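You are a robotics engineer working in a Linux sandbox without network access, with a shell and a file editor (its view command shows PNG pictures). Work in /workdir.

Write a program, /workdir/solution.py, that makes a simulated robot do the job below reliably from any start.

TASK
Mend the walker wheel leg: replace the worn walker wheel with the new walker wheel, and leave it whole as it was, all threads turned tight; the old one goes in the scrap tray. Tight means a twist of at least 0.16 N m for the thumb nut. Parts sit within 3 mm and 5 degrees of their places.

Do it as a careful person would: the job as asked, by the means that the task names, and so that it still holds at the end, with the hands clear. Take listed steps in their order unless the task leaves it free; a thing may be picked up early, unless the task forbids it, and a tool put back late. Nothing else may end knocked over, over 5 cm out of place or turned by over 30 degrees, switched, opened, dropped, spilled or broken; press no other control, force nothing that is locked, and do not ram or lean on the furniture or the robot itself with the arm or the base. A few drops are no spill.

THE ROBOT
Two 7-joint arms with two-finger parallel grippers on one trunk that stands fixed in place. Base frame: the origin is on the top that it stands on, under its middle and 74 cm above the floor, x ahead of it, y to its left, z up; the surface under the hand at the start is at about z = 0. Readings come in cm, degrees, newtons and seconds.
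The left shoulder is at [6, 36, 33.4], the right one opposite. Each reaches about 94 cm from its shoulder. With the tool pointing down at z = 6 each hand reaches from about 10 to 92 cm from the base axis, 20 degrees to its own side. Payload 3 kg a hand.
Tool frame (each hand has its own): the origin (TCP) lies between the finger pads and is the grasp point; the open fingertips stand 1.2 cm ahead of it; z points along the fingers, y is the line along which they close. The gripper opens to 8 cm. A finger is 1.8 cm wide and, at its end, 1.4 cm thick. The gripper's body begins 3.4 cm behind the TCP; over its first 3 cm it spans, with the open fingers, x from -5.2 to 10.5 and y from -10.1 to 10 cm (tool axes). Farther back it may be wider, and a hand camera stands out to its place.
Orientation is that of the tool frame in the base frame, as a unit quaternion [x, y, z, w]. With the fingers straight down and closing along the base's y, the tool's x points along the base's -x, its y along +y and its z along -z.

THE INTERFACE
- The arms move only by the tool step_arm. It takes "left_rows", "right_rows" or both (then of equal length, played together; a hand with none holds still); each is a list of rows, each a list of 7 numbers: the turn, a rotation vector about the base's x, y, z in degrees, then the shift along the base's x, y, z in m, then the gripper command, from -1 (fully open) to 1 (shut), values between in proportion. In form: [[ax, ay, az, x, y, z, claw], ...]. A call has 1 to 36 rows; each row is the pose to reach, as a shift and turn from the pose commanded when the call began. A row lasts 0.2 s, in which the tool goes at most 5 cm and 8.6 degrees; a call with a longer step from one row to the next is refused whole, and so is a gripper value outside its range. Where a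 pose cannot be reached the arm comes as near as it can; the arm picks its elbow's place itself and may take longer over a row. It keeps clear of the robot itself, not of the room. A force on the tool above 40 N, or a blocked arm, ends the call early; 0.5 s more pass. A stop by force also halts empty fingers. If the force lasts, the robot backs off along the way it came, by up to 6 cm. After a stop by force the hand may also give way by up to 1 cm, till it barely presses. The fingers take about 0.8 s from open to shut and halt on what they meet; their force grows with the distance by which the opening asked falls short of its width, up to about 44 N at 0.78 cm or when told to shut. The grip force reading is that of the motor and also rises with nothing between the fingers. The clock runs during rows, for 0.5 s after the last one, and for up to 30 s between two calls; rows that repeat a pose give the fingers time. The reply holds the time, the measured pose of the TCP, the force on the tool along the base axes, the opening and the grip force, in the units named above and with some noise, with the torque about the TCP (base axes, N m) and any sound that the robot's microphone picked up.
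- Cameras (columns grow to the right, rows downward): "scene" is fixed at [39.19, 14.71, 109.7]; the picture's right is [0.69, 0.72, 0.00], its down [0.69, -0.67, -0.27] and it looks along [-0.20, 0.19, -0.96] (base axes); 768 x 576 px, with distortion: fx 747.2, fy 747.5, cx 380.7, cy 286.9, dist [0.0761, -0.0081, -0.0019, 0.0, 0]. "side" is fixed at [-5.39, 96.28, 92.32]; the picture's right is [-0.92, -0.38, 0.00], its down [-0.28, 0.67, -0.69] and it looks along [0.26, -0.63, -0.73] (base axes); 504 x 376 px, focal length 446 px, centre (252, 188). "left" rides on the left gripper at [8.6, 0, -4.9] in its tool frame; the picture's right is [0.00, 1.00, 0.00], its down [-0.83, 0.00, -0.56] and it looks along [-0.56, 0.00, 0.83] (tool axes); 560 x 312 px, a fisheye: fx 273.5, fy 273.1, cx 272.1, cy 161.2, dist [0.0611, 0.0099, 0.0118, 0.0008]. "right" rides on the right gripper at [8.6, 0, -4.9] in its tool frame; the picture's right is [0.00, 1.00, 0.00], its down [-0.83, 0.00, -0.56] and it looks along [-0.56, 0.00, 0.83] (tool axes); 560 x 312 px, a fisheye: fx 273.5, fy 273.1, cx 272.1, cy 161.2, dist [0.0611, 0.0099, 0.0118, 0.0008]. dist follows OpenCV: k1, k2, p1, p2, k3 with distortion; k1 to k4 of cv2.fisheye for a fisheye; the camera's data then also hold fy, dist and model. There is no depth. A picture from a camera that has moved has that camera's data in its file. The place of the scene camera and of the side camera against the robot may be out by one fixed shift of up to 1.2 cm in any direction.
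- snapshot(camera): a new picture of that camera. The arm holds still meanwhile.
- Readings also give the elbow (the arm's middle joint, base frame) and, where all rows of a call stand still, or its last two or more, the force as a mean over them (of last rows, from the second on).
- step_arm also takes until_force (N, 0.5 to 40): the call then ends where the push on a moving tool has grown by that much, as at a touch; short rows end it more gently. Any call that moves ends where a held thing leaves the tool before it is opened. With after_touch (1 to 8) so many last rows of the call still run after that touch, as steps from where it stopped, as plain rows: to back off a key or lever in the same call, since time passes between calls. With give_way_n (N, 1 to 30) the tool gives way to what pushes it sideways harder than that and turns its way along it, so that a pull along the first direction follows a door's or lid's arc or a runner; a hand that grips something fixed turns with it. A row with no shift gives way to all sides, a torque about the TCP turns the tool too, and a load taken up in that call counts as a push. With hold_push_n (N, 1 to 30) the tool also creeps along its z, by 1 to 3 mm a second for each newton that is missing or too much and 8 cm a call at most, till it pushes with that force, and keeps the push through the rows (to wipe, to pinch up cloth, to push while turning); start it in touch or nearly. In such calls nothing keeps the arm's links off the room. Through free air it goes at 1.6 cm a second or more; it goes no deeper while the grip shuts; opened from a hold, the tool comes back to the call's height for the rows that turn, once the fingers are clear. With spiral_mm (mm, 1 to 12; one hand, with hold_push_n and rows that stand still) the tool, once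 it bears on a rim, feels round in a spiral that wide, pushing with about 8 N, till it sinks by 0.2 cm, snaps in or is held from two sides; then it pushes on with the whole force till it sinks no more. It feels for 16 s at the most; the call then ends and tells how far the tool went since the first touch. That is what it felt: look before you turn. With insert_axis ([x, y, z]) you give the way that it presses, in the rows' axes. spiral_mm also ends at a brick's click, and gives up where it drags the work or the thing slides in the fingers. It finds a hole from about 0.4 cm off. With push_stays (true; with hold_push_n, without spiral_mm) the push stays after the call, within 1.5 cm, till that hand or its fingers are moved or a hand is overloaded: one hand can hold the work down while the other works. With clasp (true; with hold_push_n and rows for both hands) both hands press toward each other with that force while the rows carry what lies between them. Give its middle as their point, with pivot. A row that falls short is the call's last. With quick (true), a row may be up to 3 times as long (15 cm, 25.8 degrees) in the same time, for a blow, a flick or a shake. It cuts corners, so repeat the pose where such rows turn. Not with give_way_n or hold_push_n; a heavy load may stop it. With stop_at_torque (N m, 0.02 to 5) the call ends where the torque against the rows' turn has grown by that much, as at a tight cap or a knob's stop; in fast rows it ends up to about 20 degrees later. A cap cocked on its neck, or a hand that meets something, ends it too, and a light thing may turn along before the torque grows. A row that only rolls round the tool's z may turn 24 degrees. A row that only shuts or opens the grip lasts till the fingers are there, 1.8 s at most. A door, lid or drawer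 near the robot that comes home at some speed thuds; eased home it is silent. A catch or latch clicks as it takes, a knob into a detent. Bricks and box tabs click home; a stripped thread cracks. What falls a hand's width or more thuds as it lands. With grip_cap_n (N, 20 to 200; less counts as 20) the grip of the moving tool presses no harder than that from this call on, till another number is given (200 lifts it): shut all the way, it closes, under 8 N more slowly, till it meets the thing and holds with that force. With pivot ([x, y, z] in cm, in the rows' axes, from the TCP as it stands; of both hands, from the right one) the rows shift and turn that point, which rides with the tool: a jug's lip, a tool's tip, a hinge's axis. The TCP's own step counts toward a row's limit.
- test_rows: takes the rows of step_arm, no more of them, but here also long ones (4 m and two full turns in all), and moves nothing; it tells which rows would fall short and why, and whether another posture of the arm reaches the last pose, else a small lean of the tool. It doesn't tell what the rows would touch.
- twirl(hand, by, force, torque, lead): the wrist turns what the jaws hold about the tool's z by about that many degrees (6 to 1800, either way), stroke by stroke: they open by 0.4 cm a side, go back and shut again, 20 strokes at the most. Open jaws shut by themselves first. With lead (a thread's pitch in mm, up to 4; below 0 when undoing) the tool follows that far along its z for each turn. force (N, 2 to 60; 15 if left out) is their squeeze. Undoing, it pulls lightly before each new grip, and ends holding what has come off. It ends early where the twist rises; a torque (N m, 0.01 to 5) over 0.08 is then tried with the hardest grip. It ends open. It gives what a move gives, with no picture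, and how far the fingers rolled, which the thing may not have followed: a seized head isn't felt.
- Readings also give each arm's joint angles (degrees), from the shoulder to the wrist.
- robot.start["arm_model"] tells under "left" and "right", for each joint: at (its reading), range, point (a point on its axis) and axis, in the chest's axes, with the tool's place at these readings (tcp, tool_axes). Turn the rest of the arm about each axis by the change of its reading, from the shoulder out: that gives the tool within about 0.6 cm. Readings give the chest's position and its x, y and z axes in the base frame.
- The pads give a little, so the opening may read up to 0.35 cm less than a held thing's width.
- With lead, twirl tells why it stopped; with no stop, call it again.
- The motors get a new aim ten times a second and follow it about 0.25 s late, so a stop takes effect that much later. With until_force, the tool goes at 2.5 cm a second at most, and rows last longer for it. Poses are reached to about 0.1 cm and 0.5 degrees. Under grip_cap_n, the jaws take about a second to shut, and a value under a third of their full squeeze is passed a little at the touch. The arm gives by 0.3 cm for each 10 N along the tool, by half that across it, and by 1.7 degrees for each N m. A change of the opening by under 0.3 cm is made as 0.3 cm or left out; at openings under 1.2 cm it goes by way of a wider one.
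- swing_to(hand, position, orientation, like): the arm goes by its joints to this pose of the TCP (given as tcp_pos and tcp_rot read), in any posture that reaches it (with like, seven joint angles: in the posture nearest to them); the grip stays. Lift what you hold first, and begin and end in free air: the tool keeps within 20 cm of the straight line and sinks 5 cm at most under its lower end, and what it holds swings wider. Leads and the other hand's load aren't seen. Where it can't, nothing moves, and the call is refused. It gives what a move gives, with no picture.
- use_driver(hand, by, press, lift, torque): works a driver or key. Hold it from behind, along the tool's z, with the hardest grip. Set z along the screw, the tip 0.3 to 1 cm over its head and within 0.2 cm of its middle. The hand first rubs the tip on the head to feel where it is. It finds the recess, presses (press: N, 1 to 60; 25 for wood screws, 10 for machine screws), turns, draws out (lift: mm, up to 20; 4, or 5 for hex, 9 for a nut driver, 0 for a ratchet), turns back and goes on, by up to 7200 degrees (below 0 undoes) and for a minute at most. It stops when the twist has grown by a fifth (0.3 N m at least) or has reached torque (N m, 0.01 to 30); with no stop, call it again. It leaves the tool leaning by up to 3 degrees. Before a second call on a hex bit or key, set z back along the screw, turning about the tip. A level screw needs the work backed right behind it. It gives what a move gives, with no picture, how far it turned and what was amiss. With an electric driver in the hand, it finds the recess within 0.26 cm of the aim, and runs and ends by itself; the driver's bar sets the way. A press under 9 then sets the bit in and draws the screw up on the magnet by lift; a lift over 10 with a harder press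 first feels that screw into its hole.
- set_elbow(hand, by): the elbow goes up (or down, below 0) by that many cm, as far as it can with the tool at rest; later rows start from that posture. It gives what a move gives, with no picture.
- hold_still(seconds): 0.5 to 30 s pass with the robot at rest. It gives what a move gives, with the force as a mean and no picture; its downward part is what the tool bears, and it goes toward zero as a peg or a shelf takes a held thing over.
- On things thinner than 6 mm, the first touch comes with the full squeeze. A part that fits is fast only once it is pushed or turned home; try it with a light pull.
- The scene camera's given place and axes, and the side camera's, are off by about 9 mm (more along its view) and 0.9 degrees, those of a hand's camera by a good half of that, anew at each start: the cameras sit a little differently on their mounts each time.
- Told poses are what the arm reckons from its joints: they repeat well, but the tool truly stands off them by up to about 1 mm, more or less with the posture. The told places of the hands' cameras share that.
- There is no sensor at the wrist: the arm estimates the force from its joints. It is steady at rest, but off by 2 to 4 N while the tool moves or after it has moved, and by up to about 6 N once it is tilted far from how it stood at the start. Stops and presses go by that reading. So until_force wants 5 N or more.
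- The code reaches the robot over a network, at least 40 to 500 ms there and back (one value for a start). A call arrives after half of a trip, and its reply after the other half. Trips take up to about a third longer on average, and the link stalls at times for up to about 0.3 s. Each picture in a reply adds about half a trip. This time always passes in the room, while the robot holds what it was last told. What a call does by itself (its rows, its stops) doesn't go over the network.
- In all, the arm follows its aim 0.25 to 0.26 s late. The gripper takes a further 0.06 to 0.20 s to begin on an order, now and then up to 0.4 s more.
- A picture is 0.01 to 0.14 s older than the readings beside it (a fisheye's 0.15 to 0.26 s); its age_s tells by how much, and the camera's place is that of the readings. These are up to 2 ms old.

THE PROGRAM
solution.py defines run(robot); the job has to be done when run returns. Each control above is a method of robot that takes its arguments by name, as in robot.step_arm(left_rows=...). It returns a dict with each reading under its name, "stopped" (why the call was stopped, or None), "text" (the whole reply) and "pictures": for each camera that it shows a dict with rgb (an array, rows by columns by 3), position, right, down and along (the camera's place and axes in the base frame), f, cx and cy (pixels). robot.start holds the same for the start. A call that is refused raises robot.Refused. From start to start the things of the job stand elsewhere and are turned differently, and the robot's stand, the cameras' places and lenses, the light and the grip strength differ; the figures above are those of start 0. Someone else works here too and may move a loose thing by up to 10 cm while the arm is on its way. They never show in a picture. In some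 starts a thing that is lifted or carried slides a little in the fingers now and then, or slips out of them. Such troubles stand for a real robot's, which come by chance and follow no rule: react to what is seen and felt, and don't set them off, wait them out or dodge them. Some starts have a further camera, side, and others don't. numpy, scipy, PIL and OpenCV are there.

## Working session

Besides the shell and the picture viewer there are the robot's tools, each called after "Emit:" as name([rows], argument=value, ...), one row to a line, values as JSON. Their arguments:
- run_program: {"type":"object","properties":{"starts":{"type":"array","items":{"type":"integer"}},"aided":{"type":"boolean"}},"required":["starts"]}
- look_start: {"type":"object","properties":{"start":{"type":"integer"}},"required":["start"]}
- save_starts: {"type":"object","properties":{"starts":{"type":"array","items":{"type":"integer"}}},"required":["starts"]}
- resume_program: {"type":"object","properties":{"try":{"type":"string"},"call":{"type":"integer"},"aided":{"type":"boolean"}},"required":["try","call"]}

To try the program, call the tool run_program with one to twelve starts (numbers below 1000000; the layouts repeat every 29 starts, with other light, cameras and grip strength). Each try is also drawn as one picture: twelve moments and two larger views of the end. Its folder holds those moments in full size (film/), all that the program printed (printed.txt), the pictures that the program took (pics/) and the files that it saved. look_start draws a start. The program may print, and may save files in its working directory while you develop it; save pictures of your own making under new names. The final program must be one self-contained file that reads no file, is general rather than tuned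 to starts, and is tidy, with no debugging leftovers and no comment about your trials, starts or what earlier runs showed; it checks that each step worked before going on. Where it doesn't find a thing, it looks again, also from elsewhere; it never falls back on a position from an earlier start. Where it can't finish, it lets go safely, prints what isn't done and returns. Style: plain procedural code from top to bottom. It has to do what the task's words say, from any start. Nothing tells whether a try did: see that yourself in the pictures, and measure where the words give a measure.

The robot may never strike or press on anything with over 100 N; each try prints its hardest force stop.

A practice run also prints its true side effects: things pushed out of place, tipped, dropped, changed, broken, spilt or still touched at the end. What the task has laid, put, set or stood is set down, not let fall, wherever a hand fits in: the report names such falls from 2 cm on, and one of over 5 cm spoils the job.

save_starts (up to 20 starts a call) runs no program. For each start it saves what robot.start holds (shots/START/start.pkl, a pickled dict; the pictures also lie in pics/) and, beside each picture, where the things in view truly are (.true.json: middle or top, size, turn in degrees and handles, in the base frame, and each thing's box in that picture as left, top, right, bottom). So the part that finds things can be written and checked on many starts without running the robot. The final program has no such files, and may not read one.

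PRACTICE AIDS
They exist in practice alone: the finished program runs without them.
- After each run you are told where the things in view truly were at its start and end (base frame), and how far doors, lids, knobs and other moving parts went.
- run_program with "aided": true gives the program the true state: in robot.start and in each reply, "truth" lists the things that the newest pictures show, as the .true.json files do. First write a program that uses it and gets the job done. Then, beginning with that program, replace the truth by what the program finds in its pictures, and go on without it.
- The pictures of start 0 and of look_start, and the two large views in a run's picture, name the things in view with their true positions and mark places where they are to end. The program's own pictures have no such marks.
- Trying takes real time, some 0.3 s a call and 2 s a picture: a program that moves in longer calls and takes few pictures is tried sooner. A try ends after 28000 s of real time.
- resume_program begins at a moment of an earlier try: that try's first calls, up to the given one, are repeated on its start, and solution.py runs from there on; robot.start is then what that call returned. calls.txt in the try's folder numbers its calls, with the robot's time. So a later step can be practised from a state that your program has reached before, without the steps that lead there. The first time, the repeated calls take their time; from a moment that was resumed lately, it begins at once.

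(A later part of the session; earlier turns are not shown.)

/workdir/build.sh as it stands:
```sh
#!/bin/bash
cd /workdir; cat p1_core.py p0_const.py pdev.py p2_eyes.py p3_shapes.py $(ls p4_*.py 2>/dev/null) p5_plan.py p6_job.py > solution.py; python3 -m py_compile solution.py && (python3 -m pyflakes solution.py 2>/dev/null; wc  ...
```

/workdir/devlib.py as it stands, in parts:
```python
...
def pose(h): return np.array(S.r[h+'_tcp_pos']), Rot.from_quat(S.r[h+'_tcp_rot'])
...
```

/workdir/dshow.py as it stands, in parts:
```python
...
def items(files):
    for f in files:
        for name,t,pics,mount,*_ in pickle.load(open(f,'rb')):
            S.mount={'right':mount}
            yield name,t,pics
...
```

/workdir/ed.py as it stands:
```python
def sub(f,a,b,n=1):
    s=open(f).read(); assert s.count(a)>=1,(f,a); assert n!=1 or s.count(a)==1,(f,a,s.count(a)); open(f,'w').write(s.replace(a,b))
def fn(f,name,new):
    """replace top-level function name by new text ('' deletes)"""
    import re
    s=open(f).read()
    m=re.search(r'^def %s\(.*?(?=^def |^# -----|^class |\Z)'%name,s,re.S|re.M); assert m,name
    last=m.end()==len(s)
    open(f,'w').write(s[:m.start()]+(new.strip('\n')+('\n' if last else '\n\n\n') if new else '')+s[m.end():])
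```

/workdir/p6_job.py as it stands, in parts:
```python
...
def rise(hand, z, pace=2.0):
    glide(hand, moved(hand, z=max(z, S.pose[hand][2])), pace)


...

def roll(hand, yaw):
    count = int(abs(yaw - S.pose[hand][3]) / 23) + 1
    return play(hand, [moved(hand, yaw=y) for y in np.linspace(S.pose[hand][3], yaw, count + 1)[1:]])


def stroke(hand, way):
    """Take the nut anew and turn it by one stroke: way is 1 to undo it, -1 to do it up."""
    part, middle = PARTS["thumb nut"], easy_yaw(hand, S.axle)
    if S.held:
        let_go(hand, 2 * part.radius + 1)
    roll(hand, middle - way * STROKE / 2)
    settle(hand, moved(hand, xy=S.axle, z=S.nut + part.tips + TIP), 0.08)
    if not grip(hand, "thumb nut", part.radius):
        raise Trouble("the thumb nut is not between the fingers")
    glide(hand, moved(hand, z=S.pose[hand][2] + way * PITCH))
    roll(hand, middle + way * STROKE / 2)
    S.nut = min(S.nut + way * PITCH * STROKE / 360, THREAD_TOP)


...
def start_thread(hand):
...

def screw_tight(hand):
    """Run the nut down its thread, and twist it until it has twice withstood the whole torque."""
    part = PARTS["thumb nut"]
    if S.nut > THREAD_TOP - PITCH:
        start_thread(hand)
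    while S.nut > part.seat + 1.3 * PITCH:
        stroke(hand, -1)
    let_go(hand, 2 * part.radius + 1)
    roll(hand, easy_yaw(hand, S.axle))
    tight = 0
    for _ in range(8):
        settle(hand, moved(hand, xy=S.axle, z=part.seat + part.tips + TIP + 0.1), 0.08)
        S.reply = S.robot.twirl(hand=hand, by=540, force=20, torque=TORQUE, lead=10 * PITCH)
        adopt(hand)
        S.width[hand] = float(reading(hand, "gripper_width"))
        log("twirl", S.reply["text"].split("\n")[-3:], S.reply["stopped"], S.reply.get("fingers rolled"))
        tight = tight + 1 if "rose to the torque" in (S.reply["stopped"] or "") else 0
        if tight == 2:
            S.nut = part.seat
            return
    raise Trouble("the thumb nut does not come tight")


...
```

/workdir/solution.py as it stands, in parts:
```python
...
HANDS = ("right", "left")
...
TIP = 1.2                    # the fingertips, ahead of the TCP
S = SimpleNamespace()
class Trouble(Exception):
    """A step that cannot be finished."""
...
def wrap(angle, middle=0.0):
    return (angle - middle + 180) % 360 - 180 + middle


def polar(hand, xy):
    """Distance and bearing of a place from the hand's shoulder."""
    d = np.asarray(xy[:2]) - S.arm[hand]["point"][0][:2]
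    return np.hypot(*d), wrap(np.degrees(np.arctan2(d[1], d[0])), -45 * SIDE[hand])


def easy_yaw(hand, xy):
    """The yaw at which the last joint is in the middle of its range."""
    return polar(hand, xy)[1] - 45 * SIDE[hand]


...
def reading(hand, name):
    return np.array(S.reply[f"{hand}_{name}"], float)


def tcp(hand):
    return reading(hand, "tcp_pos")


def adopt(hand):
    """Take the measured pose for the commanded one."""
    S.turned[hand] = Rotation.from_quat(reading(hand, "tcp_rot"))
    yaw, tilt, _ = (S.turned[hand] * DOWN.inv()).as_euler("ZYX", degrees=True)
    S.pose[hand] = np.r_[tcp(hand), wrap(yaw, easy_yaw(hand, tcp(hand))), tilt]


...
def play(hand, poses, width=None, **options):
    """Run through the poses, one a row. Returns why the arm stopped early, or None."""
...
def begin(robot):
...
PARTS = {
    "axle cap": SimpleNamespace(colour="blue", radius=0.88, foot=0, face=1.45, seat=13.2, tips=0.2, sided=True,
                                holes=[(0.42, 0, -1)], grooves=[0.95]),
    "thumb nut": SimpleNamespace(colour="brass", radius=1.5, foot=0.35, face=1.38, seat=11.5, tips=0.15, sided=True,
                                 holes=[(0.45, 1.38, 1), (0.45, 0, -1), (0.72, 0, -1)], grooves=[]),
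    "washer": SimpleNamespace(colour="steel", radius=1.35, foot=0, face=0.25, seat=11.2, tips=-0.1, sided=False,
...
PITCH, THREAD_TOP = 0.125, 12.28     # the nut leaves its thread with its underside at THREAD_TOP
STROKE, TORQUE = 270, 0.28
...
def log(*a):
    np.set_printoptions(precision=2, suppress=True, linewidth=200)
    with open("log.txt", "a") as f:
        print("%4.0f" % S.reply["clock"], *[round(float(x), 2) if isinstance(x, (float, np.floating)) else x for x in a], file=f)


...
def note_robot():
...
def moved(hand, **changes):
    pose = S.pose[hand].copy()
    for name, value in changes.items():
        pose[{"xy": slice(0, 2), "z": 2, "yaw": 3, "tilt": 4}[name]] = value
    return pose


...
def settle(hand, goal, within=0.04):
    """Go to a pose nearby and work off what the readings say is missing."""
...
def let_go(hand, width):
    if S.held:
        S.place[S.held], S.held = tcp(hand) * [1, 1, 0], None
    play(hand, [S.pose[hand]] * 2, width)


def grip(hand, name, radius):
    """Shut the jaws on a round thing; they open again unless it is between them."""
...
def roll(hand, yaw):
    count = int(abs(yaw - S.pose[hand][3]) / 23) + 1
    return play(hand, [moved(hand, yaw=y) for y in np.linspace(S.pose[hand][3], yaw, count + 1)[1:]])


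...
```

Emit:
resume_program(try="057_start261", call=527)

```text
start 261: the program ran to its end; ended at 1047 s after 3 calls; force stops 1, the hardest at 40 N; side effects: none; picture: runs/058_start261/film.png
truly, at the start (base frame, cm): new walker wheel middle [4.1, 16.4, 1.7], turned 166.0 degrees; spacer bush middle [31.0, 39.0, 10.5], turned -90.0 degrees; axle washer middle [31.0, 39.0, 11.3], turned -90.0 degrees; thumb nut middle [31.0, 39.0, 12.2], turned -90.0 degrees; axle cap middle [31.0, 39.0, 14.1], turned -90.0 degrees; worn walker wheel middle [31.0, 39.0, 8.1], turned -90.0 degrees; scrap top [25.8, 19.0, 0.4], turned -177.0 degrees; wheel leaflet middle [53.4, 54.6, 13.3], turned -99.0 degrees; tablet stand middle [73.1, 76.7, 54.5], turned 85.0 degrees; tablet computer middle [74.7, 76.6, 57.1], turned 85.0 degrees; knurled knob middle [36.0, -6.0, 1.0], turned -90.0 degrees
truly, at the end (base frame, cm): new walker wheel middle [30.9, 39.0, 8.1], turned 145.0 degrees; spacer bush middle [31.0, 39.0, 10.5], turned 94.0 degrees; axle washer middle [31.0, 38.9, 11.3], turned -115.0 degrees; thumb nut middle [31.0, 39.0, 12.2], turned 19.0 degrees; axle cap middle [40.9, 20.9, 0.9], turned -27.0 degrees; worn walker wheel middle [25.7, 19.0, 2.1], turned -91.0 degrees; scrap top [25.8, 19.0, 0.4], turned -177.0 degrees; peg board middle [18.5, 55.0, 0.9], turned -90.0 degrees; scrap tray middle [25.8, 19.0, 1.8], turned -177.0 degrees; wheel leaflet middle [53.4, 54.6, 13.3], turned -99.0 degrees; tablet stand middle [73.1, 76.7, 54.5], turned 85.0 degrees; tablet computer middle [74.7, 76.6, 57.1], turned 85.0 degrees
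ed (arm near the other arm); the commanded pose is now the measured one
fingers rolled: 243.0
strokes: 3
twirl R [ 63.1  62.7  16.7  51.6 -16.2  67.4  58.4] [18.19 -6.7  40.91] [31.01 39.01 12.84] L [-31.  -32.3  -3.3 137.2  -1.8  75.3   1.7] [-2.79 31.31 64.5 ] [37.22 57.84 41.91]
real [[  6.  -36.   33.4]
 [  6.  -36.   33.4]
 [ 18.7 -11.   47.9]
 [ 18.2  -6.6  40.9]
 [ 29.   30.4  33.5]
 [ 29.   30.4  33.5]
 [ 31.   39.   22.8]]
pper_width: 7.99
left_grip_force: 0.1
left_joint angles: [-31.0, -32.3, -3.3, 137.2, -1.8, 75.3, 1.7]
left_elbow: [-2.79, 31.31, 64.5]
right_tcp_pos: [31.0, 39.01, 12.8]
right_tcp_rot: [-0.163, 0.987, 0.0, 0.002]
right_contact_force: [0.7, 0.4, 1.9]
right_wrist_torque: [-0.05, 0.22, 0.06]
right_gripper_width: 4.54
right_grip_force: 0.1
right_joint angles: [63.1, 62.8, 16.7, 51.5, -16.2, 67.4, 58.4]
right_elbow: [18.19, -6.6, 40.81]
chest position: [0.01, -0.0, 33.4]
chest axes: [[1.0, 0.0, 0.0], [0.0, 1.0, 0.0], [0.0, 0.0, 1.0]]
stops so far: 3, the hardest at 40 N
stopped: the arm was blocked (arm near the other arm); the commanded pose is now the measured one
fingers rolled: 0.0
strokes: 0
twirl R [ 63.1  62.8  16.7  51.5 -16.2  67.4  58.4] [18.19 -6.6  40.81] [31.   39.01 12.8 ] L [-31.  -32.3  -3.3 137.2  -1.8  75.3   1.7] [-2.79 31.31 64.5 ] [37.22 57.84 41.91]
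real [[  6.  -36.   33.4]
 [  6.  -36.   33.4]
 [ 18.7 -10.9  47.9]
 [ 18.3  -6.6  40.8]
 [ 29.   30.4  33.5]
 [ 29.   30.4  33.5]
 [ 31.   39.   22.8]]
er_width: 7.99
left_grip_force: 0.0
left_joint angles: [-31.0, -32.3, -3.3, 137.2, -1.8, 75.3, 1.6]
left_elbow: [-2.79, 31.31, 64.5]
right_tcp_pos: [30.99, 38.99, 12.79]
right_tcp_rot: [-0.163, 0.987, 0.0, 0.002]
right_contact_force: [0.6, 0.3, 2.3]
right_wrist_torque: [-0.04, 0.22, 0.06]
right_gripper_width: 4.54
right_grip_force: 0.1
right_joint angles: [63.1, 62.8, 16.7, 51.5, -16.2, 67.4, 58.4]
right_elbow: [18.19, -6.6, 40.81]
chest position: [0.01, -0.0, 33.4]
chest axes: [[1.0, 0.0, 0.0], [0.0, 1.0, 0.0], [0.0, 0.0, 1.0]]
stops so far: 4, the hardest at 40 N
stopped: the arm was blocked (arm near the other arm); the commanded pose is now the measured one
fingers rolled: 0.0
strokes: 0
twirl R [ 63.1  62.8  16.7  51.5 -16.2  67.4  58.4] [18.19 -6.6  40.81] [30.99 38.99 12.79] L [-31.  -32.3  -3.3 137.2  -1.8  75.3   1.6] [-2.79 31.31 64.5 ] [37.22 57.84 41.9 ]
real [[  6.  -36.   33.4]
 [  6.  -36.   33.4]
 [ 18.7 -10.9  47.9]
 [ 18.3  -6.6  40.8]
 [ 29.   30.4  33.5]
 [ 29.   30.4  33.5]
 [ 31.   39.   22.8]]
```

```bash
cd /workdir && head -40 runs/058_start261/printed.txt; ls runs/058_start261/film
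```

```text
start R [ 53.1  67.4  38.7  50.8 -37.7  71.4 -32.7] [20.91 -7.6  39.61] [30.98 38.94 12.94] L [-31.  -32.3  -3.3 137.2  -1.8  75.3   1.6] [-2.79 31.31 64.5 ] [37.22 57.84 41.91]
model [[  6.  -36.   33.4]
 [  6.  -36.   33.4]
 [ 14.8  -9.7  48.6]
 [ 16.   -6.   41.4]
 [ 28.2  30.6  33.6]
 [ 28.2  30.6  33.6]
 [ 31.   38.9  22.9]]
real [[  6.  -36.   33.4]
 [  6.  -36.   33.4]
 [ 23.5 -12.7  45.6]
 [ 20.9  -7.6  39.6]
 [ 30.   30.2  33.7]
 [ 30.   30.2  33.7]
 [ 31.   38.9  23. ]]
left [[ 6.  36.  33.4]
 [ 6.  36.  33.4]
 [-8.5 27.3 60.1]
 [-2.7 31.3 64.5]
 [29.9 53.1 62.6]
 [29.9 53.1 62.6]
 [37.2 57.9 51.8]]
_width: 7.99
left_grip_force: 0.1
left_joint angles: [-31.0, -32.3, -3.3, 137.2, -1.8, 75.3, 1.7]
left_elbow: [-2.79, 31.31, 64.5]
right_tcp_pos: [31.01, 39.01, 12.84]
right_tcp_rot: [-0.164, 0.986, 0.0, 0.002]
right_contact_force: [0.7, 0.3, 2.3]
right_wrist_torque: [-0.06, 0.25, 0.04]
right_gripper_width: 4.73
right_grip_force: 0.0
right_joint angles: [63.1, 62.7, 16.7, 51.6, -16.2, 67.4, 58.4]
right_elbow: [18.19, -6.7, 40.91]
chest position: [0.01, -0.0, 33.4]
chest axes: [[1.0, 0.0, 0.0], [0.0, 1.0, 0.0], [0.0, 0.0, 1.0]]
stops so far: 2, the hardest at 40 N
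stopped: the arm was blocked (arm near the other arm); the commanded pose is now the measured one
fingers rolled: 243.0
strokes: 3
00_0s.png
01_37s.png
02_75s.png
03_112s.png
04_161s.png
05_226s.png
06_356s.png
07_503s.png
08_663s.png
09_781s.png
10_917s.png
11_1047s.png
```

View /workdir/runs/058_start261/film.png

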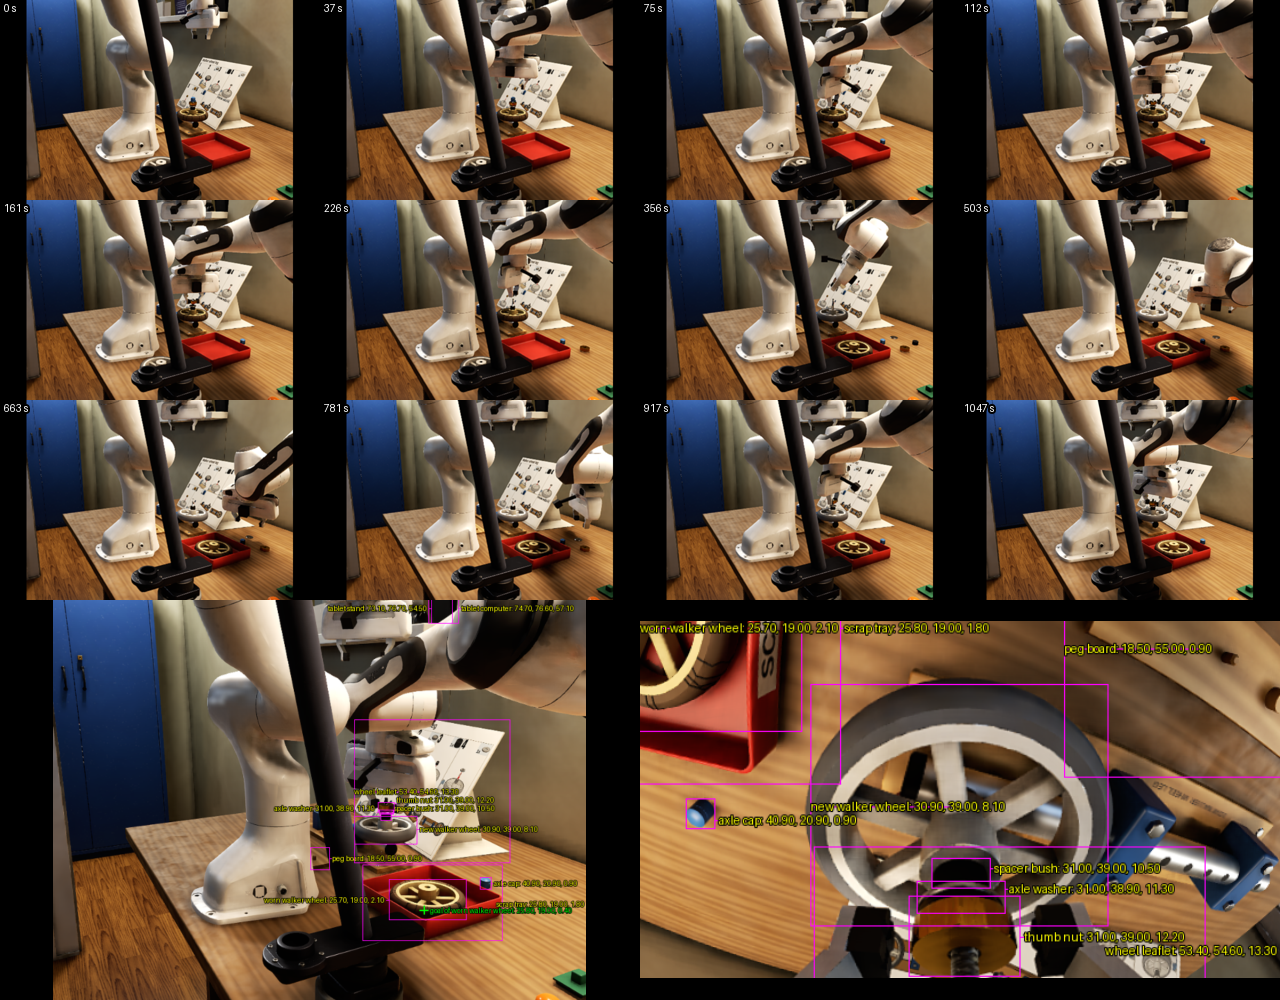

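```bash
cd /workdir && grep -l "^grip " runs/*/printed.txt; for f in $(grep -l "^grip " runs/*/printed.txt | head -3); do echo == $f; cut -c1-700 $f | tail -20; done; grep -h "twirl" runs/05[4-7]*/log.txt | sed -E "s/.*fingers rolled: ([0-9.]+)', 'strokes: ([0-9]+).*/\1 \2/" | awk '{printf "%s/%s ", $1, $2}' | fold -w 200
```

```text
runs/033_start33/printed.txt
== runs/033_start33/printed.txt
chest axes: [[1.0, 0.0, 0.0], [0.0, 1.0, 0.0], [0.0, 0.0, 1.0]]
stops so far: 1, the hardest at 40 N
fingers rolled: 281.0
strokes: 4
stopped: the twist at the wrist rose to the torque asked for
nut -134.0 [36.04 14.02 12.86 42.31  0.  ] [ 63.3  22.9  -4.3 120.2   2.8  37.   14.8]
grip 3.04 39.8 0.1 [-0.02 -0.16  0.1 ]
[(0.23, 3.04), (0.13, 3.04), (0.14, 3.01), (0.13, 3.01), (0.11, 3.01), (0.16, 2.99), (-0.08, 2.97), (-0.19, 2.92), (0.38, 2.92), (0.54, 2.94), (0.37, 2.99), (0.38, 3.01), (0.21, 3.04), (0.07, 3.04), (-0.02, 2.99), (-0.12, 2.97), (-0.24, 2.92), (0.41, 2.92), (0.52, 2.94), (0.35, 2.99)] nut -134.0
[-0.08 -0.01 -0.01] nut -134.0
grip 3.04 40.1 -0.07 [ 0.03  0.04 -0.08]
[(0.27, 3.04), (0.26, 3.01), (0.24, 3.01), (0.19, 3.01), (0.26, 3.01), (0.25, 2.99), (0.15, 2.97), (-0.01, 2.92), (0.68, 2.92), (0.59, 2.94), (0.65, 2.99), (0.48, 3.01), (0.37, 3.04), (0.27, 3.04), (0.42, 2.99), (0.12, 2.97), (-0.04, 2.92), (0.57, 2.92), (0.86, 2.94), (0.64, 2.99)] nut -134.0
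[-0.06 -0.04  0.08] nut -134.0
6, 23.0, 1.4, 120.1, -1.0, 37.0, -6.2]
right_elbow: [16.51, -19.1, 59.32]
chest position: [0.0, 0.01, 33.4]
chest axes: [[1.0, 0.0, 0.0], [0.0, 1.0, 0.0], [0.0, 0.0, 1.0]]
stops so far: 1, the hardest at 40 N
fingers rolled: 2.0
strokes: 2
stopped: the twist at the wrist rose to the torque asked for -134.0
281.0/4 1.0/2 293.0/4 2.0/2 282.0/4 2.0/2 293.0/4 1.0/2 314.0/4 2.0/2 282.0/4 62.0/2 425.0/5 36.0/2 282.0/4 2.0/2 297.0/4 1.0/2 307.0/4 2.0/2 281.0/4 77.0/4 291.0/4 1.0/2 296.0/4 30.0/2 270.0/4 2.0/2 
293.0/4 1.0/2 268.0/4 1.0/2 292.0/4 2.0/2 277.0/4 1.0/2 309.0/4 2.0/2 307.0/4 1.0/2 261.0/4 46.0/2 293.0/4 56.0/2 293.0/4 2.0/2 281.0/4 132.0/4 292.0/4 1.0/2 315.0/4 1.0/2 293.0/4 33.0/2 293.0/4 1.0/2
 277.0/4 1.0/2 282.0/4 0.0/2 303.0/4 1.0/2 282.0/4 2.0/2 289.0/4 46.0/2 242.0/3 0.0/0 0.0/0 0.0/0 0.0/0 0.0/0 0.0/0 52.0/2 2.0/2 2.0/2 318.0/4 1.0/2 281.0/4 2.0/2 297.0/4 2.0/2 281.0/4 1.0/2 318.0/4 2
90.0/4 293.0/4 253.0/6 286.0/4 1.0/2 314.0/4 164.0/3 
```

```bash
cd /workdir && cat > probe_plain.py <<'EOF'


def run(robot):
    begin(robot); note_robot(); hand="right"
    S.width[hand]=float(reading(hand,"gripper_width"))
    part=PARTS["thumb nut"]
    def nut():
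        r=robot.snapshot(camera=hand)
        t=[t for t in r["truth"] if "thumb" in t["name"]]
        return t and {k:v for k,v in t[0].items() if k in("yaw","middle","turn")}
    S.axle=tcp(hand)[:2]; S.nut=part.seat+0.1
    middle=easy_yaw(hand,S.axle)
    print("nut",nut(),reading(hand,"joint angles"))
    for rep in range(4):
        let_go(hand, 4)
        roll(hand, middle + STROKE/2)
        settle(hand, moved(hand, xy=S.axle, z=S.nut + part.tips + TIP), 0.08)
        t0=reading(hand,"wrist_torque")[2]
        assert grip(hand,"thumb nut",part.radius)
        t1=reading(hand,"wrist_torque")[2]
        y0=S.pose[hand][3]
        st=play(hand,[moved(hand,yaw=y0-7.5*k) for k in range(1,37)],stop_at_torque=0.28)
        t2=reading(hand,"wrist_torque")[2]
        print(rep,"rolled %.0f"%(wrap(y0-S.pose[hand][3],170)),"tq",t0,t1,t2,st,"nut",nut(),reading(hand,"joint angles")[2],"heard" in S.reply["text"])
    let_go(hand,4); roll(hand,middle)
    if abs(reading(hand,"joint angles")[2])<15:
        S.reply=robot.twirl(hand=hand,by=540,force=20,torque=0.28,lead=1.25); print(S.reply["text"][-110:],nut())
EOF
./build.sh && cat probe_plain.py >> solution.py; for s in 258 259 260 262 263 264; do grep -m1 twirl runs/057_start$s/calls.txt; done; grep -h "^ *[0-9]* mount right" runs/05[5-7]*/log.txt | awk '{print $(NF-7), $(NF-6)}' | tr -d ']' | awk '{printf "%.0f ", sqrt(($1-6)^2+($2-36)^2)}'
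```

```text
1684 solution.py
392 729.5 s twirl
356 633.8 s twirl
349 638.0 s twirl
354 717.9 s twirl
298 530.9 s twirl
304 634.3 s twirl
37 30 37 44 52 44 40 45 44 36 44 36 40 44 48 38 37 51 44 37 33 37 44 37 44 44 44 25 44 37 30 37 36 52 44 33 
```

Emit:
resume_program(try="057_start261", call=527, aided=true)

```text
start 261: the program ran to its end; ended at 1053 s after 27 calls; force stops 0; side effects: none; picture: runs/059_start261/film.png
truly, at the start (base frame, cm): new walker wheel middle [4.1, 16.4, 1.7], turned 166.0 degrees; spacer bush middle [31.0, 39.0, 10.5], turned -90.0 degrees; axle washer middle [31.0, 39.0, 11.3], turned -90.0 degrees; thumb nut middle [31.0, 39.0, 12.2], turned -90.0 degrees; axle cap middle [31.0, 39.0, 14.1], turned -90.0 degrees; worn walker wheel middle [31.0, 39.0, 8.1], turned -90.0 degrees; scrap top [25.8, 19.0, 0.4], turned -177.0 degrees; wheel leaflet middle [53.4, 54.6, 13.3], turned -99.0 degrees; tablet stand middle [73.1, 76.7, 54.5], turned 85.0 degrees; tablet computer middle [74.7, 76.6, 57.1], turned 85.0 degrees; knurled knob middle [36.0, -6.0, 1.0], turned -90.0 degrees
truly, at the end (base frame, cm): new walker wheel middle [30.9, 39.0, 8.1], turned 145.0 degrees; spacer bush middle [31.0, 39.0, 10.5], turned 94.0 degrees; axle washer middle [31.0, 38.9, 11.3], turned -115.0 degrees; thumb nut middle [31.0, 39.0, 12.2], turned 27.0 degrees; axle cap middle [40.9, 20.9, 0.9], turned -27.0 degrees; worn walker wheel middle [25.7, 19.0, 2.1], turned -91.0 degrees; scrap top [25.8, 19.0, 0.4], turned -177.0 degrees; peg board middle [18.5, 55.0, 0.9], turned -90.0 degrees; scrap tray middle [25.8, 19.0, 1.8], turned -177.0 degrees; wheel leaflet middle [53.4, 54.6, 13.3], turned -99.0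 degrees; tablet stand middle [73.1, 76.7, 54.5], turned 85.0 degrees; tablet computer middle [74.7, 76.6, 57.1], turned 85.0 degrees
nut {'yaw': -74.0} [ 53.1  67.4  38.7  50.8 -37.7  71.4 -32.7]
0 rolled 260 tq 0.01 0.0 -0.05 stopped in row 36 (right hand): the torque grew by the amount asked; the commanded pose is now the measured one nut {'yaw': 27.0} 25.6 False
1 rolled 10 tq -0.07 -0.11 -0.22 stopped in row 3 (right hand): the torque grew by the amount asked; the commanded pose is now the measured one nut {'yaw': 25.0} 51.7 False
2 rolled 13 tq -0.03 -0.06 -0.13 stopped in row 3 (right hand): the torque grew by the amount asked; the commanded pose is now the measured one nut {'yaw': 22.0} 50.7 False
3 rolled 2 tq -0.03 -0.03 -0.12 stopped in row 2 (right hand): the torque grew by the amount asked; the commanded pose is now the measured one nut {'yaw': 27.0} 50.8 False
```

```bash
cd /workdir && cat > probe_ramp.py <<'EOF'


def run(robot):
    begin(robot); note_robot(); hand="right"
    S.width[hand]=float(reading(hand,"gripper_width"))
    part=PARTS["thumb nut"]
    def nut():
        r=robot.snapshot(camera=hand)
        t=[t for t in r["truth"] if "thumb" in t["name"]]
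        return t and t[0]["yaw"]
    S.axle=tcp(hand)[:2]; S.nut=part.seat+0.1
    middle=easy_yaw(hand,S.axle)
    print("nut",nut(),reading(hand,"joint angles"))
    let_go(hand, 4)
    roll(hand, middle + STROKE/2)
    settle(hand, moved(hand, xy=S.axle, z=S.nut + part.tips + TIP), 0.08)
    assert grip(hand,"thumb nut",part.radius)
    roll(hand, middle + STROKE/2-215)
    out=[]
    for k in range(30):
        play(hand,[moved(hand,yaw=S.pose[hand][3]-3)]*3)
        out.append((round(float(S.pose[hand][3])),nut(),float(reading(hand,"wrist_torque")[2]),float(reading(hand,"gripper_width"))))
        if "heard" in S.reply["text"]: print("HEARD", S.reply["text"][-100:])
    print(out)
    let_go(hand,4); print(nut(), reading(hand,"wrist_torque"))
EOF
./build.sh && cat probe_ramp.py >> solution.py
```

```text
1684 solution.py
```

Emit:
resume_program(try="057_start261", call=527, aided=true)

```text
start 261: the program ran to its end; ended at 1080 s after 68 calls; force stops 0; side effects: none; picture: runs/060_start261/film.png
truly, at the start (base frame, cm): new walker wheel middle [4.1, 16.4, 1.7], turned 166.0 degrees; spacer bush middle [31.0, 39.0, 10.5], turned -90.0 degrees; axle washer middle [31.0, 39.0, 11.3], turned -90.0 degrees; thumb nut middle [31.0, 39.0, 12.2], turned -90.0 degrees; axle cap middle [31.0, 39.0, 14.1], turned -90.0 degrees; worn walker wheel middle [31.0, 39.0, 8.1], turned -90.0 degrees; scrap top [25.8, 19.0, 0.4], turned -177.0 degrees; wheel leaflet middle [53.4, 54.6, 13.3], turned -99.0 degrees; tablet stand middle [73.1, 76.7, 54.5], turned 85.0 degrees; tablet computer middle [74.7, 76.6, 57.1], turned 85.0 degrees; knurled knob middle [36.0, -6.0, 1.0], turned -90.0 degrees
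truly, at the end (base frame, cm): new walker wheel middle [30.9, 39.0, 8.1], turned 145.0 degrees; spacer bush middle [31.0, 39.0, 10.5], turned 94.0 degrees; axle washer middle [31.0, 38.9, 11.3], turned -115.0 degrees; thumb nut middle [31.0, 39.0, 12.2], turned 19.0 degrees; axle cap middle [40.9, 20.9, 0.9], turned -27.0 degrees; worn walker wheel middle [25.7, 19.0, 2.1], turned -91.0 degrees; scrap top [25.8, 19.0, 0.4], turned -177.0 degrees; scrap tray middle [25.8, 19.0, 1.8], turned -177.0 degrees; peg board middle [18.5, 55.0, 0.9], turned -90.0 degrees; wheel leaflet middle [53.4, 54.6, 13.3], turned -99.0 degrees; tablet stand middle [73.1, 76.7, 54.5], turned 85.0 degrees; tablet computer middle [74.7, 76.6, 57.1], turned 85.0 degrees
nut -74.0 [ 53.1  67.4  38.7  50.8 -37.7  71.4 -32.7]
[(34, 68.0, -0.1, 2.9), (31, 66.0, -0.04, 2.9), (28, 63.0, 0.1, 2.9), (25, 60.0, -0.07, 2.9), (22, 57.0, 0.09, 2.9), (19, 54.0, -0.01, 2.9), (16, 51.0, -0.08, 2.9), (13, 48.0, 0.03, 2.9), (10, 45.0, -0.03, 2.9), (7, 42.0, 0.14, 2.9), (4, 39.0, 0.14, 2.9), (1, 36.0, 0.14, 2.9), (-2, 33.0, 0.14, 2.9), (-5, 30.0, 0.18, 2.9), (-8, 28.0, 0.11, 2.9), (-11, 25.0, 0.28, 2.9), (-14, 22.0, 0.35, 2.9), (-17, 19.0, 0.4, 2.9), (-20, 19.0, 0.55, 2.9), (-23, 19.0, 0.76, 2.95), (-26, 19.0, 0.61, 2.98), (-29, 19.0, 0.5, 3.0), (-32, 19.0, 0.46, 3.02), (-35, 19.0, 0.33, 3.02), (-38, 19.0, 0.2, 3.02), (-41, 19.0, 0.03, 3.0), (-40, 19.0, 0.03, 3.0), (-40, 19.0, 0.02, 3.0), (-40, 19.0, 0.03, 3.0), (-40, 19.0, 0.02, 3.0)]
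19.0 [-0.19  0.06 -0.08]
```

```bash
cd /workdir && cat runs/060_start261/printed.txt
```

```text
nut -74.0 [ 53.1  67.4  38.7  50.8 -37.7  71.4 -32.7]
[(34, 68.0, -0.1, 2.9), (31, 66.0, -0.04, 2.9), (28, 63.0, 0.1, 2.9), (25, 60.0, -0.07, 2.9), (22, 57.0, 0.09, 2.9), (19, 54.0, -0.01, 2.9), (16, 51.0, -0.08, 2.9), (13, 48.0, 0.03, 2.9), (10, 45.0, -0.03, 2.9), (7, 42.0, 0.14, 2.9), (4, 39.0, 0.14, 2.9), (1, 36.0, 0.14, 2.9), (-2, 33.0, 0.14, 2.9), (-5, 30.0, 0.18, 2.9), (-8, 28.0, 0.11, 2.9), (-11, 25.0, 0.28, 2.9), (-14, 22.0, 0.35, 2.9), (-17, 19.0, 0.4, 2.9), (-20, 19.0, 0.55, 2.9), (-23, 19.0, 0.76, 2.95), (-26, 19.0, 0.61, 2.98), (-29, 19.0, 0.5, 3.0), (-32, 19.0, 0.46, 3.02), (-35, 19.0, 0.33, 3.02), (-38, 19.0, 0.2, 3.02), (-41, 19.0, 0.03, 3.0), (-40, 19.0, 0.03, 3.0), (-40, 19.0, 0.02, 3.0), (-40, 19.0, 0.03, 3.0), (-40, 19.0, 0.02, 3.0)]
19.0 [-0.19  0.06 -0.08]
```

```bash
cd /workdir && cat > probe_after.py <<'EOF'


def run(robot):
    begin(robot); note_robot(); hand="right"
    S.width[hand]=float(reading(hand,"gripper_width"))
    part=PARTS["thumb nut"]
    def nut():
        r=robot.snapshot(camera=hand)
        t=[t for t in r["truth"] if "thumb" in t["name"]]
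        return t and t[0]["yaw"]
    S.axle=tcp(hand)[:2]; S.nut=part.seat+0.1
    middle=easy_yaw(hand,S.axle)
    out=[nut()]
    for k in range(5):
        settle(hand, moved(hand, xy=S.axle, z=part.seat + part.tips + TIP + 0.1), 0.08)
        S.reply=robot.twirl(hand=hand,by=540,force=20,torque=0.28,lead=1.25); adopt(hand)
        S.width[hand]=float(reading(hand,"gripper_width"))
        out.append((S.reply.get("fingers rolled"),nut()))
    print("twirls",out)
    let_go(hand, 4)
    roll(hand, middle + 40)
    settle(hand, moved(hand, xy=S.axle, z=S.nut + part.tips + TIP), 0.08)
    assert grip(hand,"thumb nut",part.radius)
    print("gripped",nut())
    out=[]
    for k in range(10):
        play(hand,[moved(hand,yaw=S.pose[hand][3]-4)]*3)
        out.append((nut(),float(reading(hand,"wrist_torque")[2])))
    print(out)
EOF
./build.sh && cat probe_after.py >> solution.py; grep twirl runs/057_start2{58,59,60,62,63,64,65,66}/log.txt | cut -c1-90
```

```text
1684 solution.py
runs/057_start258/log.txt: 730 twirl ['fingers rolled: 303.0', 'strokes: 4', 'stopped: the
runs/057_start258/log.txt: 744 twirl ['fingers rolled: 1.0', 'strokes: 2', 'stopped: the t
runs/057_start259/log.txt: 634 twirl ['fingers rolled: 282.0', 'strokes: 4', 'stopped: the
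runs/057_start259/log.txt: 648 twirl ['fingers rolled: 2.0', 'strokes: 2', 'stopped: the t
runs/057_start260/log.txt: 638 twirl ['fingers rolled: 289.0', 'strokes: 4', 'stopped: the
runs/057_start260/log.txt: 656 twirl ['fingers rolled: 46.0', 'strokes: 2', 'stopped: the 
runs/057_start262/log.txt: 718 twirl ['fingers rolled: 318.0', 'strokes: 4', 'stopped: the
runs/057_start262/log.txt: 732 twirl ['fingers rolled: 1.0', 'strokes: 2', 'stopped: the t
runs/057_start263/log.txt: 531 twirl ['fingers rolled: 281.0', 'strokes: 4', 'stopped: the
runs/057_start263/log.txt: 545 twirl ['fingers rolled: 2.0', 'strokes: 2', 'stopped: the t
runs/057_start264/log.txt: 634 twirl ['fingers rolled: 297.0', 'strokes: 4', 'stopped: the
runs/057_start264/log.txt: 649 twirl ['fingers rolled: 2.0', 'strokes: 2', 'stopped: the t
runs/057_start265/log.txt: 562 twirl ['fingers rolled: 281.0', 'strokes: 4', 'stopped: the
runs/057_start265/log.txt: 576 twirl ['fingers rolled: 1.0', 'strokes: 2', 'stopped: the t
runs/057_start266/log.txt: 600 twirl ['fingers rolled: 318.0', 'strokes: 4', 'stopped: the
runs/057_start266/log.txt: 642 twirl ['fingers rolled: 290.0', 'strokes: 4', 'stopped: the
```

Emit:
resume_program(try="057_start263", call=297, aided=true)

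```text
start 263: the program ran to its end; ended at 614 s after 41 calls; force stops 0; side effects: ww nut is still touched; picture: runs/061_start263/film.png
truly, at the start (base frame, cm): new walker wheel middle [24.0, 8.3, 1.7], turned -161.0 degrees; spacer bush middle [36.0, 14.0, 10.5], turned -90.0 degrees; axle washer middle [36.0, 14.0, 11.3], turned -90.0 degrees; thumb nut middle [36.0, 14.0, 12.2], turned -90.0 degrees; axle cap middle [36.0, 14.0, 14.1], turned -90.0 degrees; worn walker wheel middle [36.0, 14.0, 8.1], turned -90.0 degrees; scrap top [38.3, -12.6, 0.4], turned -109.0 degrees; wheel leaflet middle [56.3, 25.7, 13.3], turned -96.0 degrees; scrap tray middle [38.3, -12.6, 1.8], turned -109.0 degrees; knurled knob middle [41.0, -31.0, 1.0], turned -90.0 degrees; peg board middle [23.5, 30.0, 0.9], turned -90.0 degrees; window lid middle [33.0, -32.5, 1.2], turned -90.0 degrees
truly, at the end (base frame, cm): new walker wheel middle [36.0, 14.1, 8.1], turned -162.0 degrees; spacer bush middle [36.0, 14.1, 10.5], turned -95.0 degrees; axle washer middle [36.0, 14.0, 11.3], turned -110.0 degrees; thumb nut middle [36.0, 14.0, 12.2], turned 150.0 degrees; axle cap middle [14.0, 16.0, 0.9], turned 172.0 degrees; worn walker wheel middle [38.2, -12.8, 2.1], turned -93.0 degrees; scrap top [38.3, -12.6, 0.4], turned -109.0 degrees; wheel leaflet middle [56.3, 25.7, 13.3], turned -96.0 degrees; peg board middle [23.5, 30.0, 0.9], turned -90.0 degrees; scrap tray middle [38.3, -12.6, 1.8], turned -109.0 degrees
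twirls [58.0, (282.0, 150.0), (2.0, 150.0), (46.0, 150.0), (1.0, 150.0), (36.0, 150.0)]
gripped 150.0
[(150.0, 0.61), (150.0, 0.49), (150.0, 0.39), (150.0, 0.3), (150.0, 0.22), (150.0, 0.16), (150.0, 0.09), (150.0, 0.56), (150.0, 0.66), (150.0, 0.5)]
```

Emit:
resume_program(try="057_start264", call=303, aided=true)

```text
start 264: the program ran to its end; ended at 750 s after 41 calls; force stops 0; side effects: ww nut is still touched; picture: runs/062_start264/film.png
truly, at the start (base frame, cm): new walker wheel middle [3.6, 17.5, 1.7], turned 146.0 degrees; spacer bush middle [31.0, 19.0, 10.5], turned -90.0 degrees; axle washer middle [31.0, 19.0, 11.3], turned -90.0 degrees; thumb nut middle [31.0, 19.0, 12.2], turned -90.0 degrees; axle cap middle [31.0, 19.0, 14.1], turned -90.0 degrees; worn walker wheel middle [31.0, 19.0, 8.1], turned -90.0 degrees; scrap top [35.1, -1.8, 0.4], turned -107.0 degrees; scrap tray middle [35.1, -1.8, 1.8], turned -107.0 degrees; wheel leaflet middle [53.5, 33.1, 13.3], turned -93.0 degrees
truly, at the end (base frame, cm): new walker wheel middle [30.9, 19.0, 8.1], turned 88.0 degrees; spacer bush middle [31.0, 19.0, 10.5], turned -106.0 degrees; axle washer middle [31.0, 19.1, 11.3], turned -91.0 degrees; thumb nut middle [31.0, 19.0, 12.2], turned 128.0 degrees; axle cap middle [19.0, 11.1, 0.9], turned -171.0 degrees; worn walker wheel middle [35.0, -1.9, 2.1], turned -86.0 degrees; scrap top [35.1, -1.8, 0.4], turned -107.0 degrees; peg board middle [18.5, 35.0, 0.9], turned -90.0 degrees; scrap tray middle [35.1, -1.8, 1.8], turned -107.0 degrees; wheel leaflet middle [53.5, 33.1, 13.3], turned -93.0 degrees
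twirls [47.0, (303.0, 128.0), (30.0, 128.0), (28.0, 128.0), (1.0, 128.0), (163.0, 128.0)]
gripped 128.0
[(128.0, 0.41), (128.0, 0.18), (128.0, 0.13), (128.0, -0.01), (128.0, -0.12), (128.0, 0.41), (128.0, 0.55), (128.0, 0.41), (128.0, 0.37), (128.0, 0.26)]
```

Emit:
resume_program(try="057_start260", call=348, aided=true)

```text
start 260: the program ran to its end; ended at 732 s after 41 calls; force stops 0; side effects: ww nut is still touched; picture: runs/063_start260/film.png
truly, at the start (base frame, cm): new walker wheel middle [17.8, -5.8, 1.7], turned 72.0 degrees; spacer bush middle [36.0, 4.0, 10.5], turned -90.0 degrees; axle washer middle [36.0, 4.0, 11.3], turned -90.0 degrees; thumb nut middle [36.0, 4.0, 12.2], turned -90.0 degrees; axle cap middle [36.0, 4.0, 14.1], turned -90.0 degrees; worn walker wheel middle [36.0, 4.0, 8.1], turned -90.0 degrees; scrap top [39.5, -14.7, 0.4], turned -116.0 degrees; wheel leaflet middle [57.5, 26.0, 13.3], turned -101.0 degrees; knurled knob middle [41.0, -41.0, 1.0], turned -90.0 degrees; scrap tray middle [39.5, -14.7, 1.8], turned -116.0 degrees
truly, at the end (base frame, cm): new walker wheel middle [36.0, 4.0, 8.1], turned 80.0 degrees; spacer bush middle [36.0, 4.1, 10.5], turned -91.0 degrees; axle washer middle [36.1, 4.0, 11.3], turned -90.0 degrees; thumb nut middle [36.0, 4.0, 12.2], turned -32.0 degrees; axle cap middle [56.0, -4.0, 0.9], turned -95.0 degrees; worn walker wheel middle [39.4, -14.7, 2.1], turned -90.0 degrees; scrap top [39.5, -14.7, 0.4], turned -116.0 degrees; scrap tray middle [39.5, -14.7, 1.8], turned -116.0 degrees; peg board middle [23.5, 20.0, 0.9], turned -90.0 degrees; wheel leaflet middle [57.5, 26.0, 13.3], turned -101.0 degrees
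twirls [-126.0, (282.0, -32.0), (53.0, -32.0), (53.0, -32.0), (30.0, -32.0), (47.0, -32.0)]
gripped -32.0
[(-32.0, 0.41), (-32.0, 0.25), (-32.0, 0.18), (-32.0, 0.13), (-32.0, 0.1), (-32.0, 0.09), (-32.0, 0.67), (-32.0, 0.6), (-32.0, 0.57), (-32.0, 0.54)]
```

```bash
cd /workdir && uptime && cp p*.py bak10/ && python3 - <<'EOF'
from ed import *
sub("p6_job.py", '''def roll(hand, yaw):
    count = int(abs(yaw - S.pose[hand][3]) / 23) + 1
    return play(hand, [moved(hand, yaw=y) for y in np.linspace(S.pose[hand][3], yaw, count + 1)[1:]])
''', '''def roll(hand, yaw, pace=23, **options):
    count = int(abs(yaw - S.pose[hand][3]) / pace) + 1
    return play(hand, [moved(hand, yaw=y) for y in np.linspace(S.pose[hand][3], yaw, count + 1)[1:]], **options)
''')
sub("p6_job.py", '''def stroke(hand, way):
    """Take the nut anew and turn it by one stroke: way is 1 to undo it, -1 to do it up."""
''', '''def stroke(hand, way, **options):
    """Take the nut anew and turn it by one stroke: way is 1 to undo it, -1 to do it up. Returns what stopped it."""
''')
sub("p6_job.py", '''    roll(hand, middle + way * STROKE / 2)
    S.nut = min(S.nut + way * PITCH * STROKE / 360, THREAD_TOP)
''', '''    S.nut = np.clip(S.nut + way * PITCH * STROKE / 360, part.seat, THREAD_TOP)
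    return roll(hand, middle + way * STROKE / 2, **options)
''')
fn("p6_job.py", "screw_tight", '''def twist_home(hand):
    """Turn the nut the rest of its way; tells whether it withstood the whole torque."""
    part = PARTS["thumb nut"]
    if polar(HANDS[hand == "right"], S.axle)[0] < 28:     # only plain rows keep the wrist off the other shoulder
        stopped = stroke(hand, -1, pace=8, stop_at_torque=1.6 * TORQUE)
        log("plain", stopped, S.pose[hand][3], reading(hand, "wrist_torque"))
        return "torque grew" in (stopped or "")
    if S.held:
        let_go(hand, 2 * part.radius + 1)
        roll(hand, easy_yaw(hand, S.axle))
    settle(hand, moved(hand, xy=S.axle, z=part.seat + part.tips + TIP + 0.1), 0.08)
    S.reply = S.robot.twirl(hand=hand, by=540, force=20, torque=TORQUE, lead=10 * PITCH)
    adopt(hand)
    S.width[hand] = float(reading(hand, "gripper_width"))
    log("twirl", S.reply["text"].split("\\n")[-3:], S.reply["stopped"], S.reply.get("fingers rolled"))
    return "rose to the torque" in (S.reply["stopped"] or "")


def screw_tight(hand):
    """Run the nut down its thread, and twist it until it has twice withstood the whole torque."""
    part, tight = PARTS["thumb nut"], 0
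    if S.nut > THREAD_TOP - PITCH:
        start_thread(hand)
    while S.nut > part.seat + 1.3 * PITCH:
        stroke(hand, -1)
    for _ in range(8):
        tight = tight + 1 if twist_home(hand) else 0
        if tight == 2:
            S.nut = part.seat
            return
    raise Trouble("the thumb nut does not come tight")
''')
EOF
cat > probe_plain.py <<'EOF'


def run(robot):
    begin(robot); note_robot(); hand="right"
    S.width[hand]=float(reading(hand,"gripper_width"))
    part=PARTS["thumb nut"]
    def nut():
        r=robot.snapshot(camera=hand)
        t=[t for t in r["truth"] if "thumb" in t["name"]]
        return t and t[0]["yaw"]
    S.axle=tcp(hand)[:2]; S.nut=part.seat+0.1
    out=[nut()]
    for rep in range(7):
        ok=twist_home(hand)
        out.append((ok, round(float(easy_yaw(hand,S.axle)+135-S.pose[hand][3])), nut(), "heard" in S.reply["text"]))
    let_go(hand, 4.2); rise(hand, 18)
    print(out, nut())
EOF
./build.sh && cat probe_plain.py >> solution.py; sed -n '/^def roll/,/^def take_off/p' p6_job.py
```

```text
 02:38:11 up 19:53,  0 users,  load average: 0.07, 0.02, 0.00
1694 solution.py
def roll(hand, yaw, pace=23, **options):
    count = int(abs(yaw - S.pose[hand][3]) / pace) + 1
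    return play(hand, [moved(hand, yaw=y) for y in np.linspace(S.pose[hand][3], yaw, count + 1)[1:]], **options)


def stroke(hand, way, **options):
    """Take the nut anew and turn it by one stroke: way is 1 to undo it, -1 to do it up. Returns what stopped it."""
    part, middle = PARTS["thumb nut"], easy_yaw(hand, S.axle)
    if S.held:
        let_go(hand, 2 * part.radius + 1)
    roll(hand, middle - way * STROKE / 2)
    settle(hand, moved(hand, xy=S.axle, z=S.nut + part.tips + TIP), 0.08)
    if not grip(hand, "thumb nut", part.radius):
        raise Trouble("the thumb nut is not between the fingers")
    glide(hand, moved(hand, z=S.pose[hand][2] + way * PITCH))
    S.nut = np.clip(S.nut + way * PITCH * STROKE / 360, part.seat, THREAD_TOP)
    return roll(hand, middle + way * STROKE / 2, **options)


def nut_lifts(hand):
    before = tcp(hand)[2]
    play(hand, line(S.pose[hand], moved(hand, z=before + 0.5), 0.1), until_force=11)
    log("pull", tcp(hand)[2] - before)
    return tcp(hand)[2] > before + 0.35


def unscrew(hand):
    for _ in range(14):
        stroke(hand, 1)
        if S.nut > THREAD_TOP - PITCH and nut_lifts(hand):
            S.nut = THREAD_TOP
            return
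    raise Trouble("the thumb nut does not come off")


def start_thread(hand):
    for _ in range(4):
        stroke(hand, -1)
        stroke(hand, -1)
        if not nut_lifts(hand):
            return
        S.nut = THREAD_TOP
        feel(hand, THREAD_TOP + PARTS["thumb nut"].tips + TIP - 0.2, 6)
    raise Trouble("the thumb nut does not take its thread")


def twist_home(hand):
    """Turn the nut the rest of its way; tells whether it withstood the whole torque."""
    part = PARTS["thumb nut"]
    if polar(HANDS[hand == "right"], S.axle)[0] < 28:     # only plain rows keep the wrist off the other shoulder
        stopped = stroke(hand, -1, pace=8, stop_at_torque=1.6 * TORQUE)
        log("plain", stopped, S.pose[hand][3], reading(hand, "wrist_torque"))
        return "torque grew" in (stopped or "")
    if S.held:
        let_go(hand, 2 * part.radius + 1)
        roll(hand, easy_yaw(hand, S.axle))
    settle(hand, moved(hand, xy=S.axle, z=part.seat + part.tips + TIP + 0.1), 0.08)
    S.reply = S.robot.twirl(hand=hand, by=540, force=20, torque=TORQUE, lead=10 * PITCH)
    adopt(hand)
    S.width[hand] = float(reading(hand, "gripper_width"))
    log("twirl", S.reply["text"].split("\n")[-3:], S.reply["stopped"], S.reply.get("fingers rolled"))
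    return "rose to the torque" in (S.reply["stopped"] or "")


def screw_tight(hand):
    """Run the nut down its thread, and twist it until it has twice withstood the whole torque."""
    part, tight = PARTS["thumb nut"], 0
    if S.nut > THREAD_TOP - PITCH:
        start_thread(hand)
    while S.nut > part.seat + 1.3 * PITCH:
        stroke(hand, -1)
    for _ in range(8):
        tight = tight + 1 if twist_home(hand) else 0
        if tight == 2:
            S.nut = part.seat
            return
    raise Trouble("the thumb nut does not come tight")


def take_off(hand, name):
```

Emit:
resume_program(try="057_start261", call=527, aided=true)

```text
start 261: the program ran to its end; ended at 1084 s after 52 calls; force stops 0; side effects: none; picture: runs/064_start261/film.png
truly, at the start (base frame, cm): new walker wheel middle [4.1, 16.4, 1.7], turned 166.0 degrees; spacer bush middle [31.0, 39.0, 10.5], turned -90.0 degrees; axle washer middle [31.0, 39.0, 11.3], turned -90.0 degrees; thumb nut middle [31.0, 39.0, 12.2], turned -90.0 degrees; axle cap middle [31.0, 39.0, 14.1], turned -90.0 degrees; worn walker wheel middle [31.0, 39.0, 8.1], turned -90.0 degrees; scrap top [25.8, 19.0, 0.4], turned -177.0 degrees; wheel leaflet middle [53.4, 54.6, 13.3], turned -99.0 degrees; tablet stand middle [73.1, 76.7, 54.5], turned 85.0 degrees; tablet computer middle [74.7, 76.6, 57.1], turned 85.0 degrees; knurled knob middle [36.0, -6.0, 1.0], turned -90.0 degrees
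truly, at the end (base frame, cm): new walker wheel middle [30.9, 39.0, 8.1], turned 145.0 degrees; spacer bush middle [31.0, 39.0, 10.5], turned 94.0 degrees; axle washer middle [31.0, 38.9, 11.3], turned -115.0 degrees; thumb nut middle [31.0, 39.0, 12.2], turned 19.0 degrees; axle cap middle [40.9, 20.9, 0.9], turned -27.0 degrees; worn walker wheel middle [25.7, 19.0, 2.1], turned -91.0 degrees; scrap top [25.8, 19.0, 0.4], turned -177.0 degrees; scrap tray middle [25.8, 19.0, 1.8], turned -177.0 degrees; peg board middle [18.5, 55.0, 0.9], turned -90.0 degrees; wheel leaflet middle [53.4, 54.6, 13.3], turned -99.0 degrees; tablet stand middle [73.1, 76.7, 54.5], turned 85.0 degrees; tablet computer middle [74.7, 76.6, 57.1], turned 85.0 degrees
[-74.0, (True, 269, 19.0, False), (True, 18, 19.0, False), (True, 17, 19.0, False), (True, 18, 19.0, False), (True, 18, 19.0, False), (True, 18, 19.0, False), (True, 17, 19.0, False)] 19.0
```

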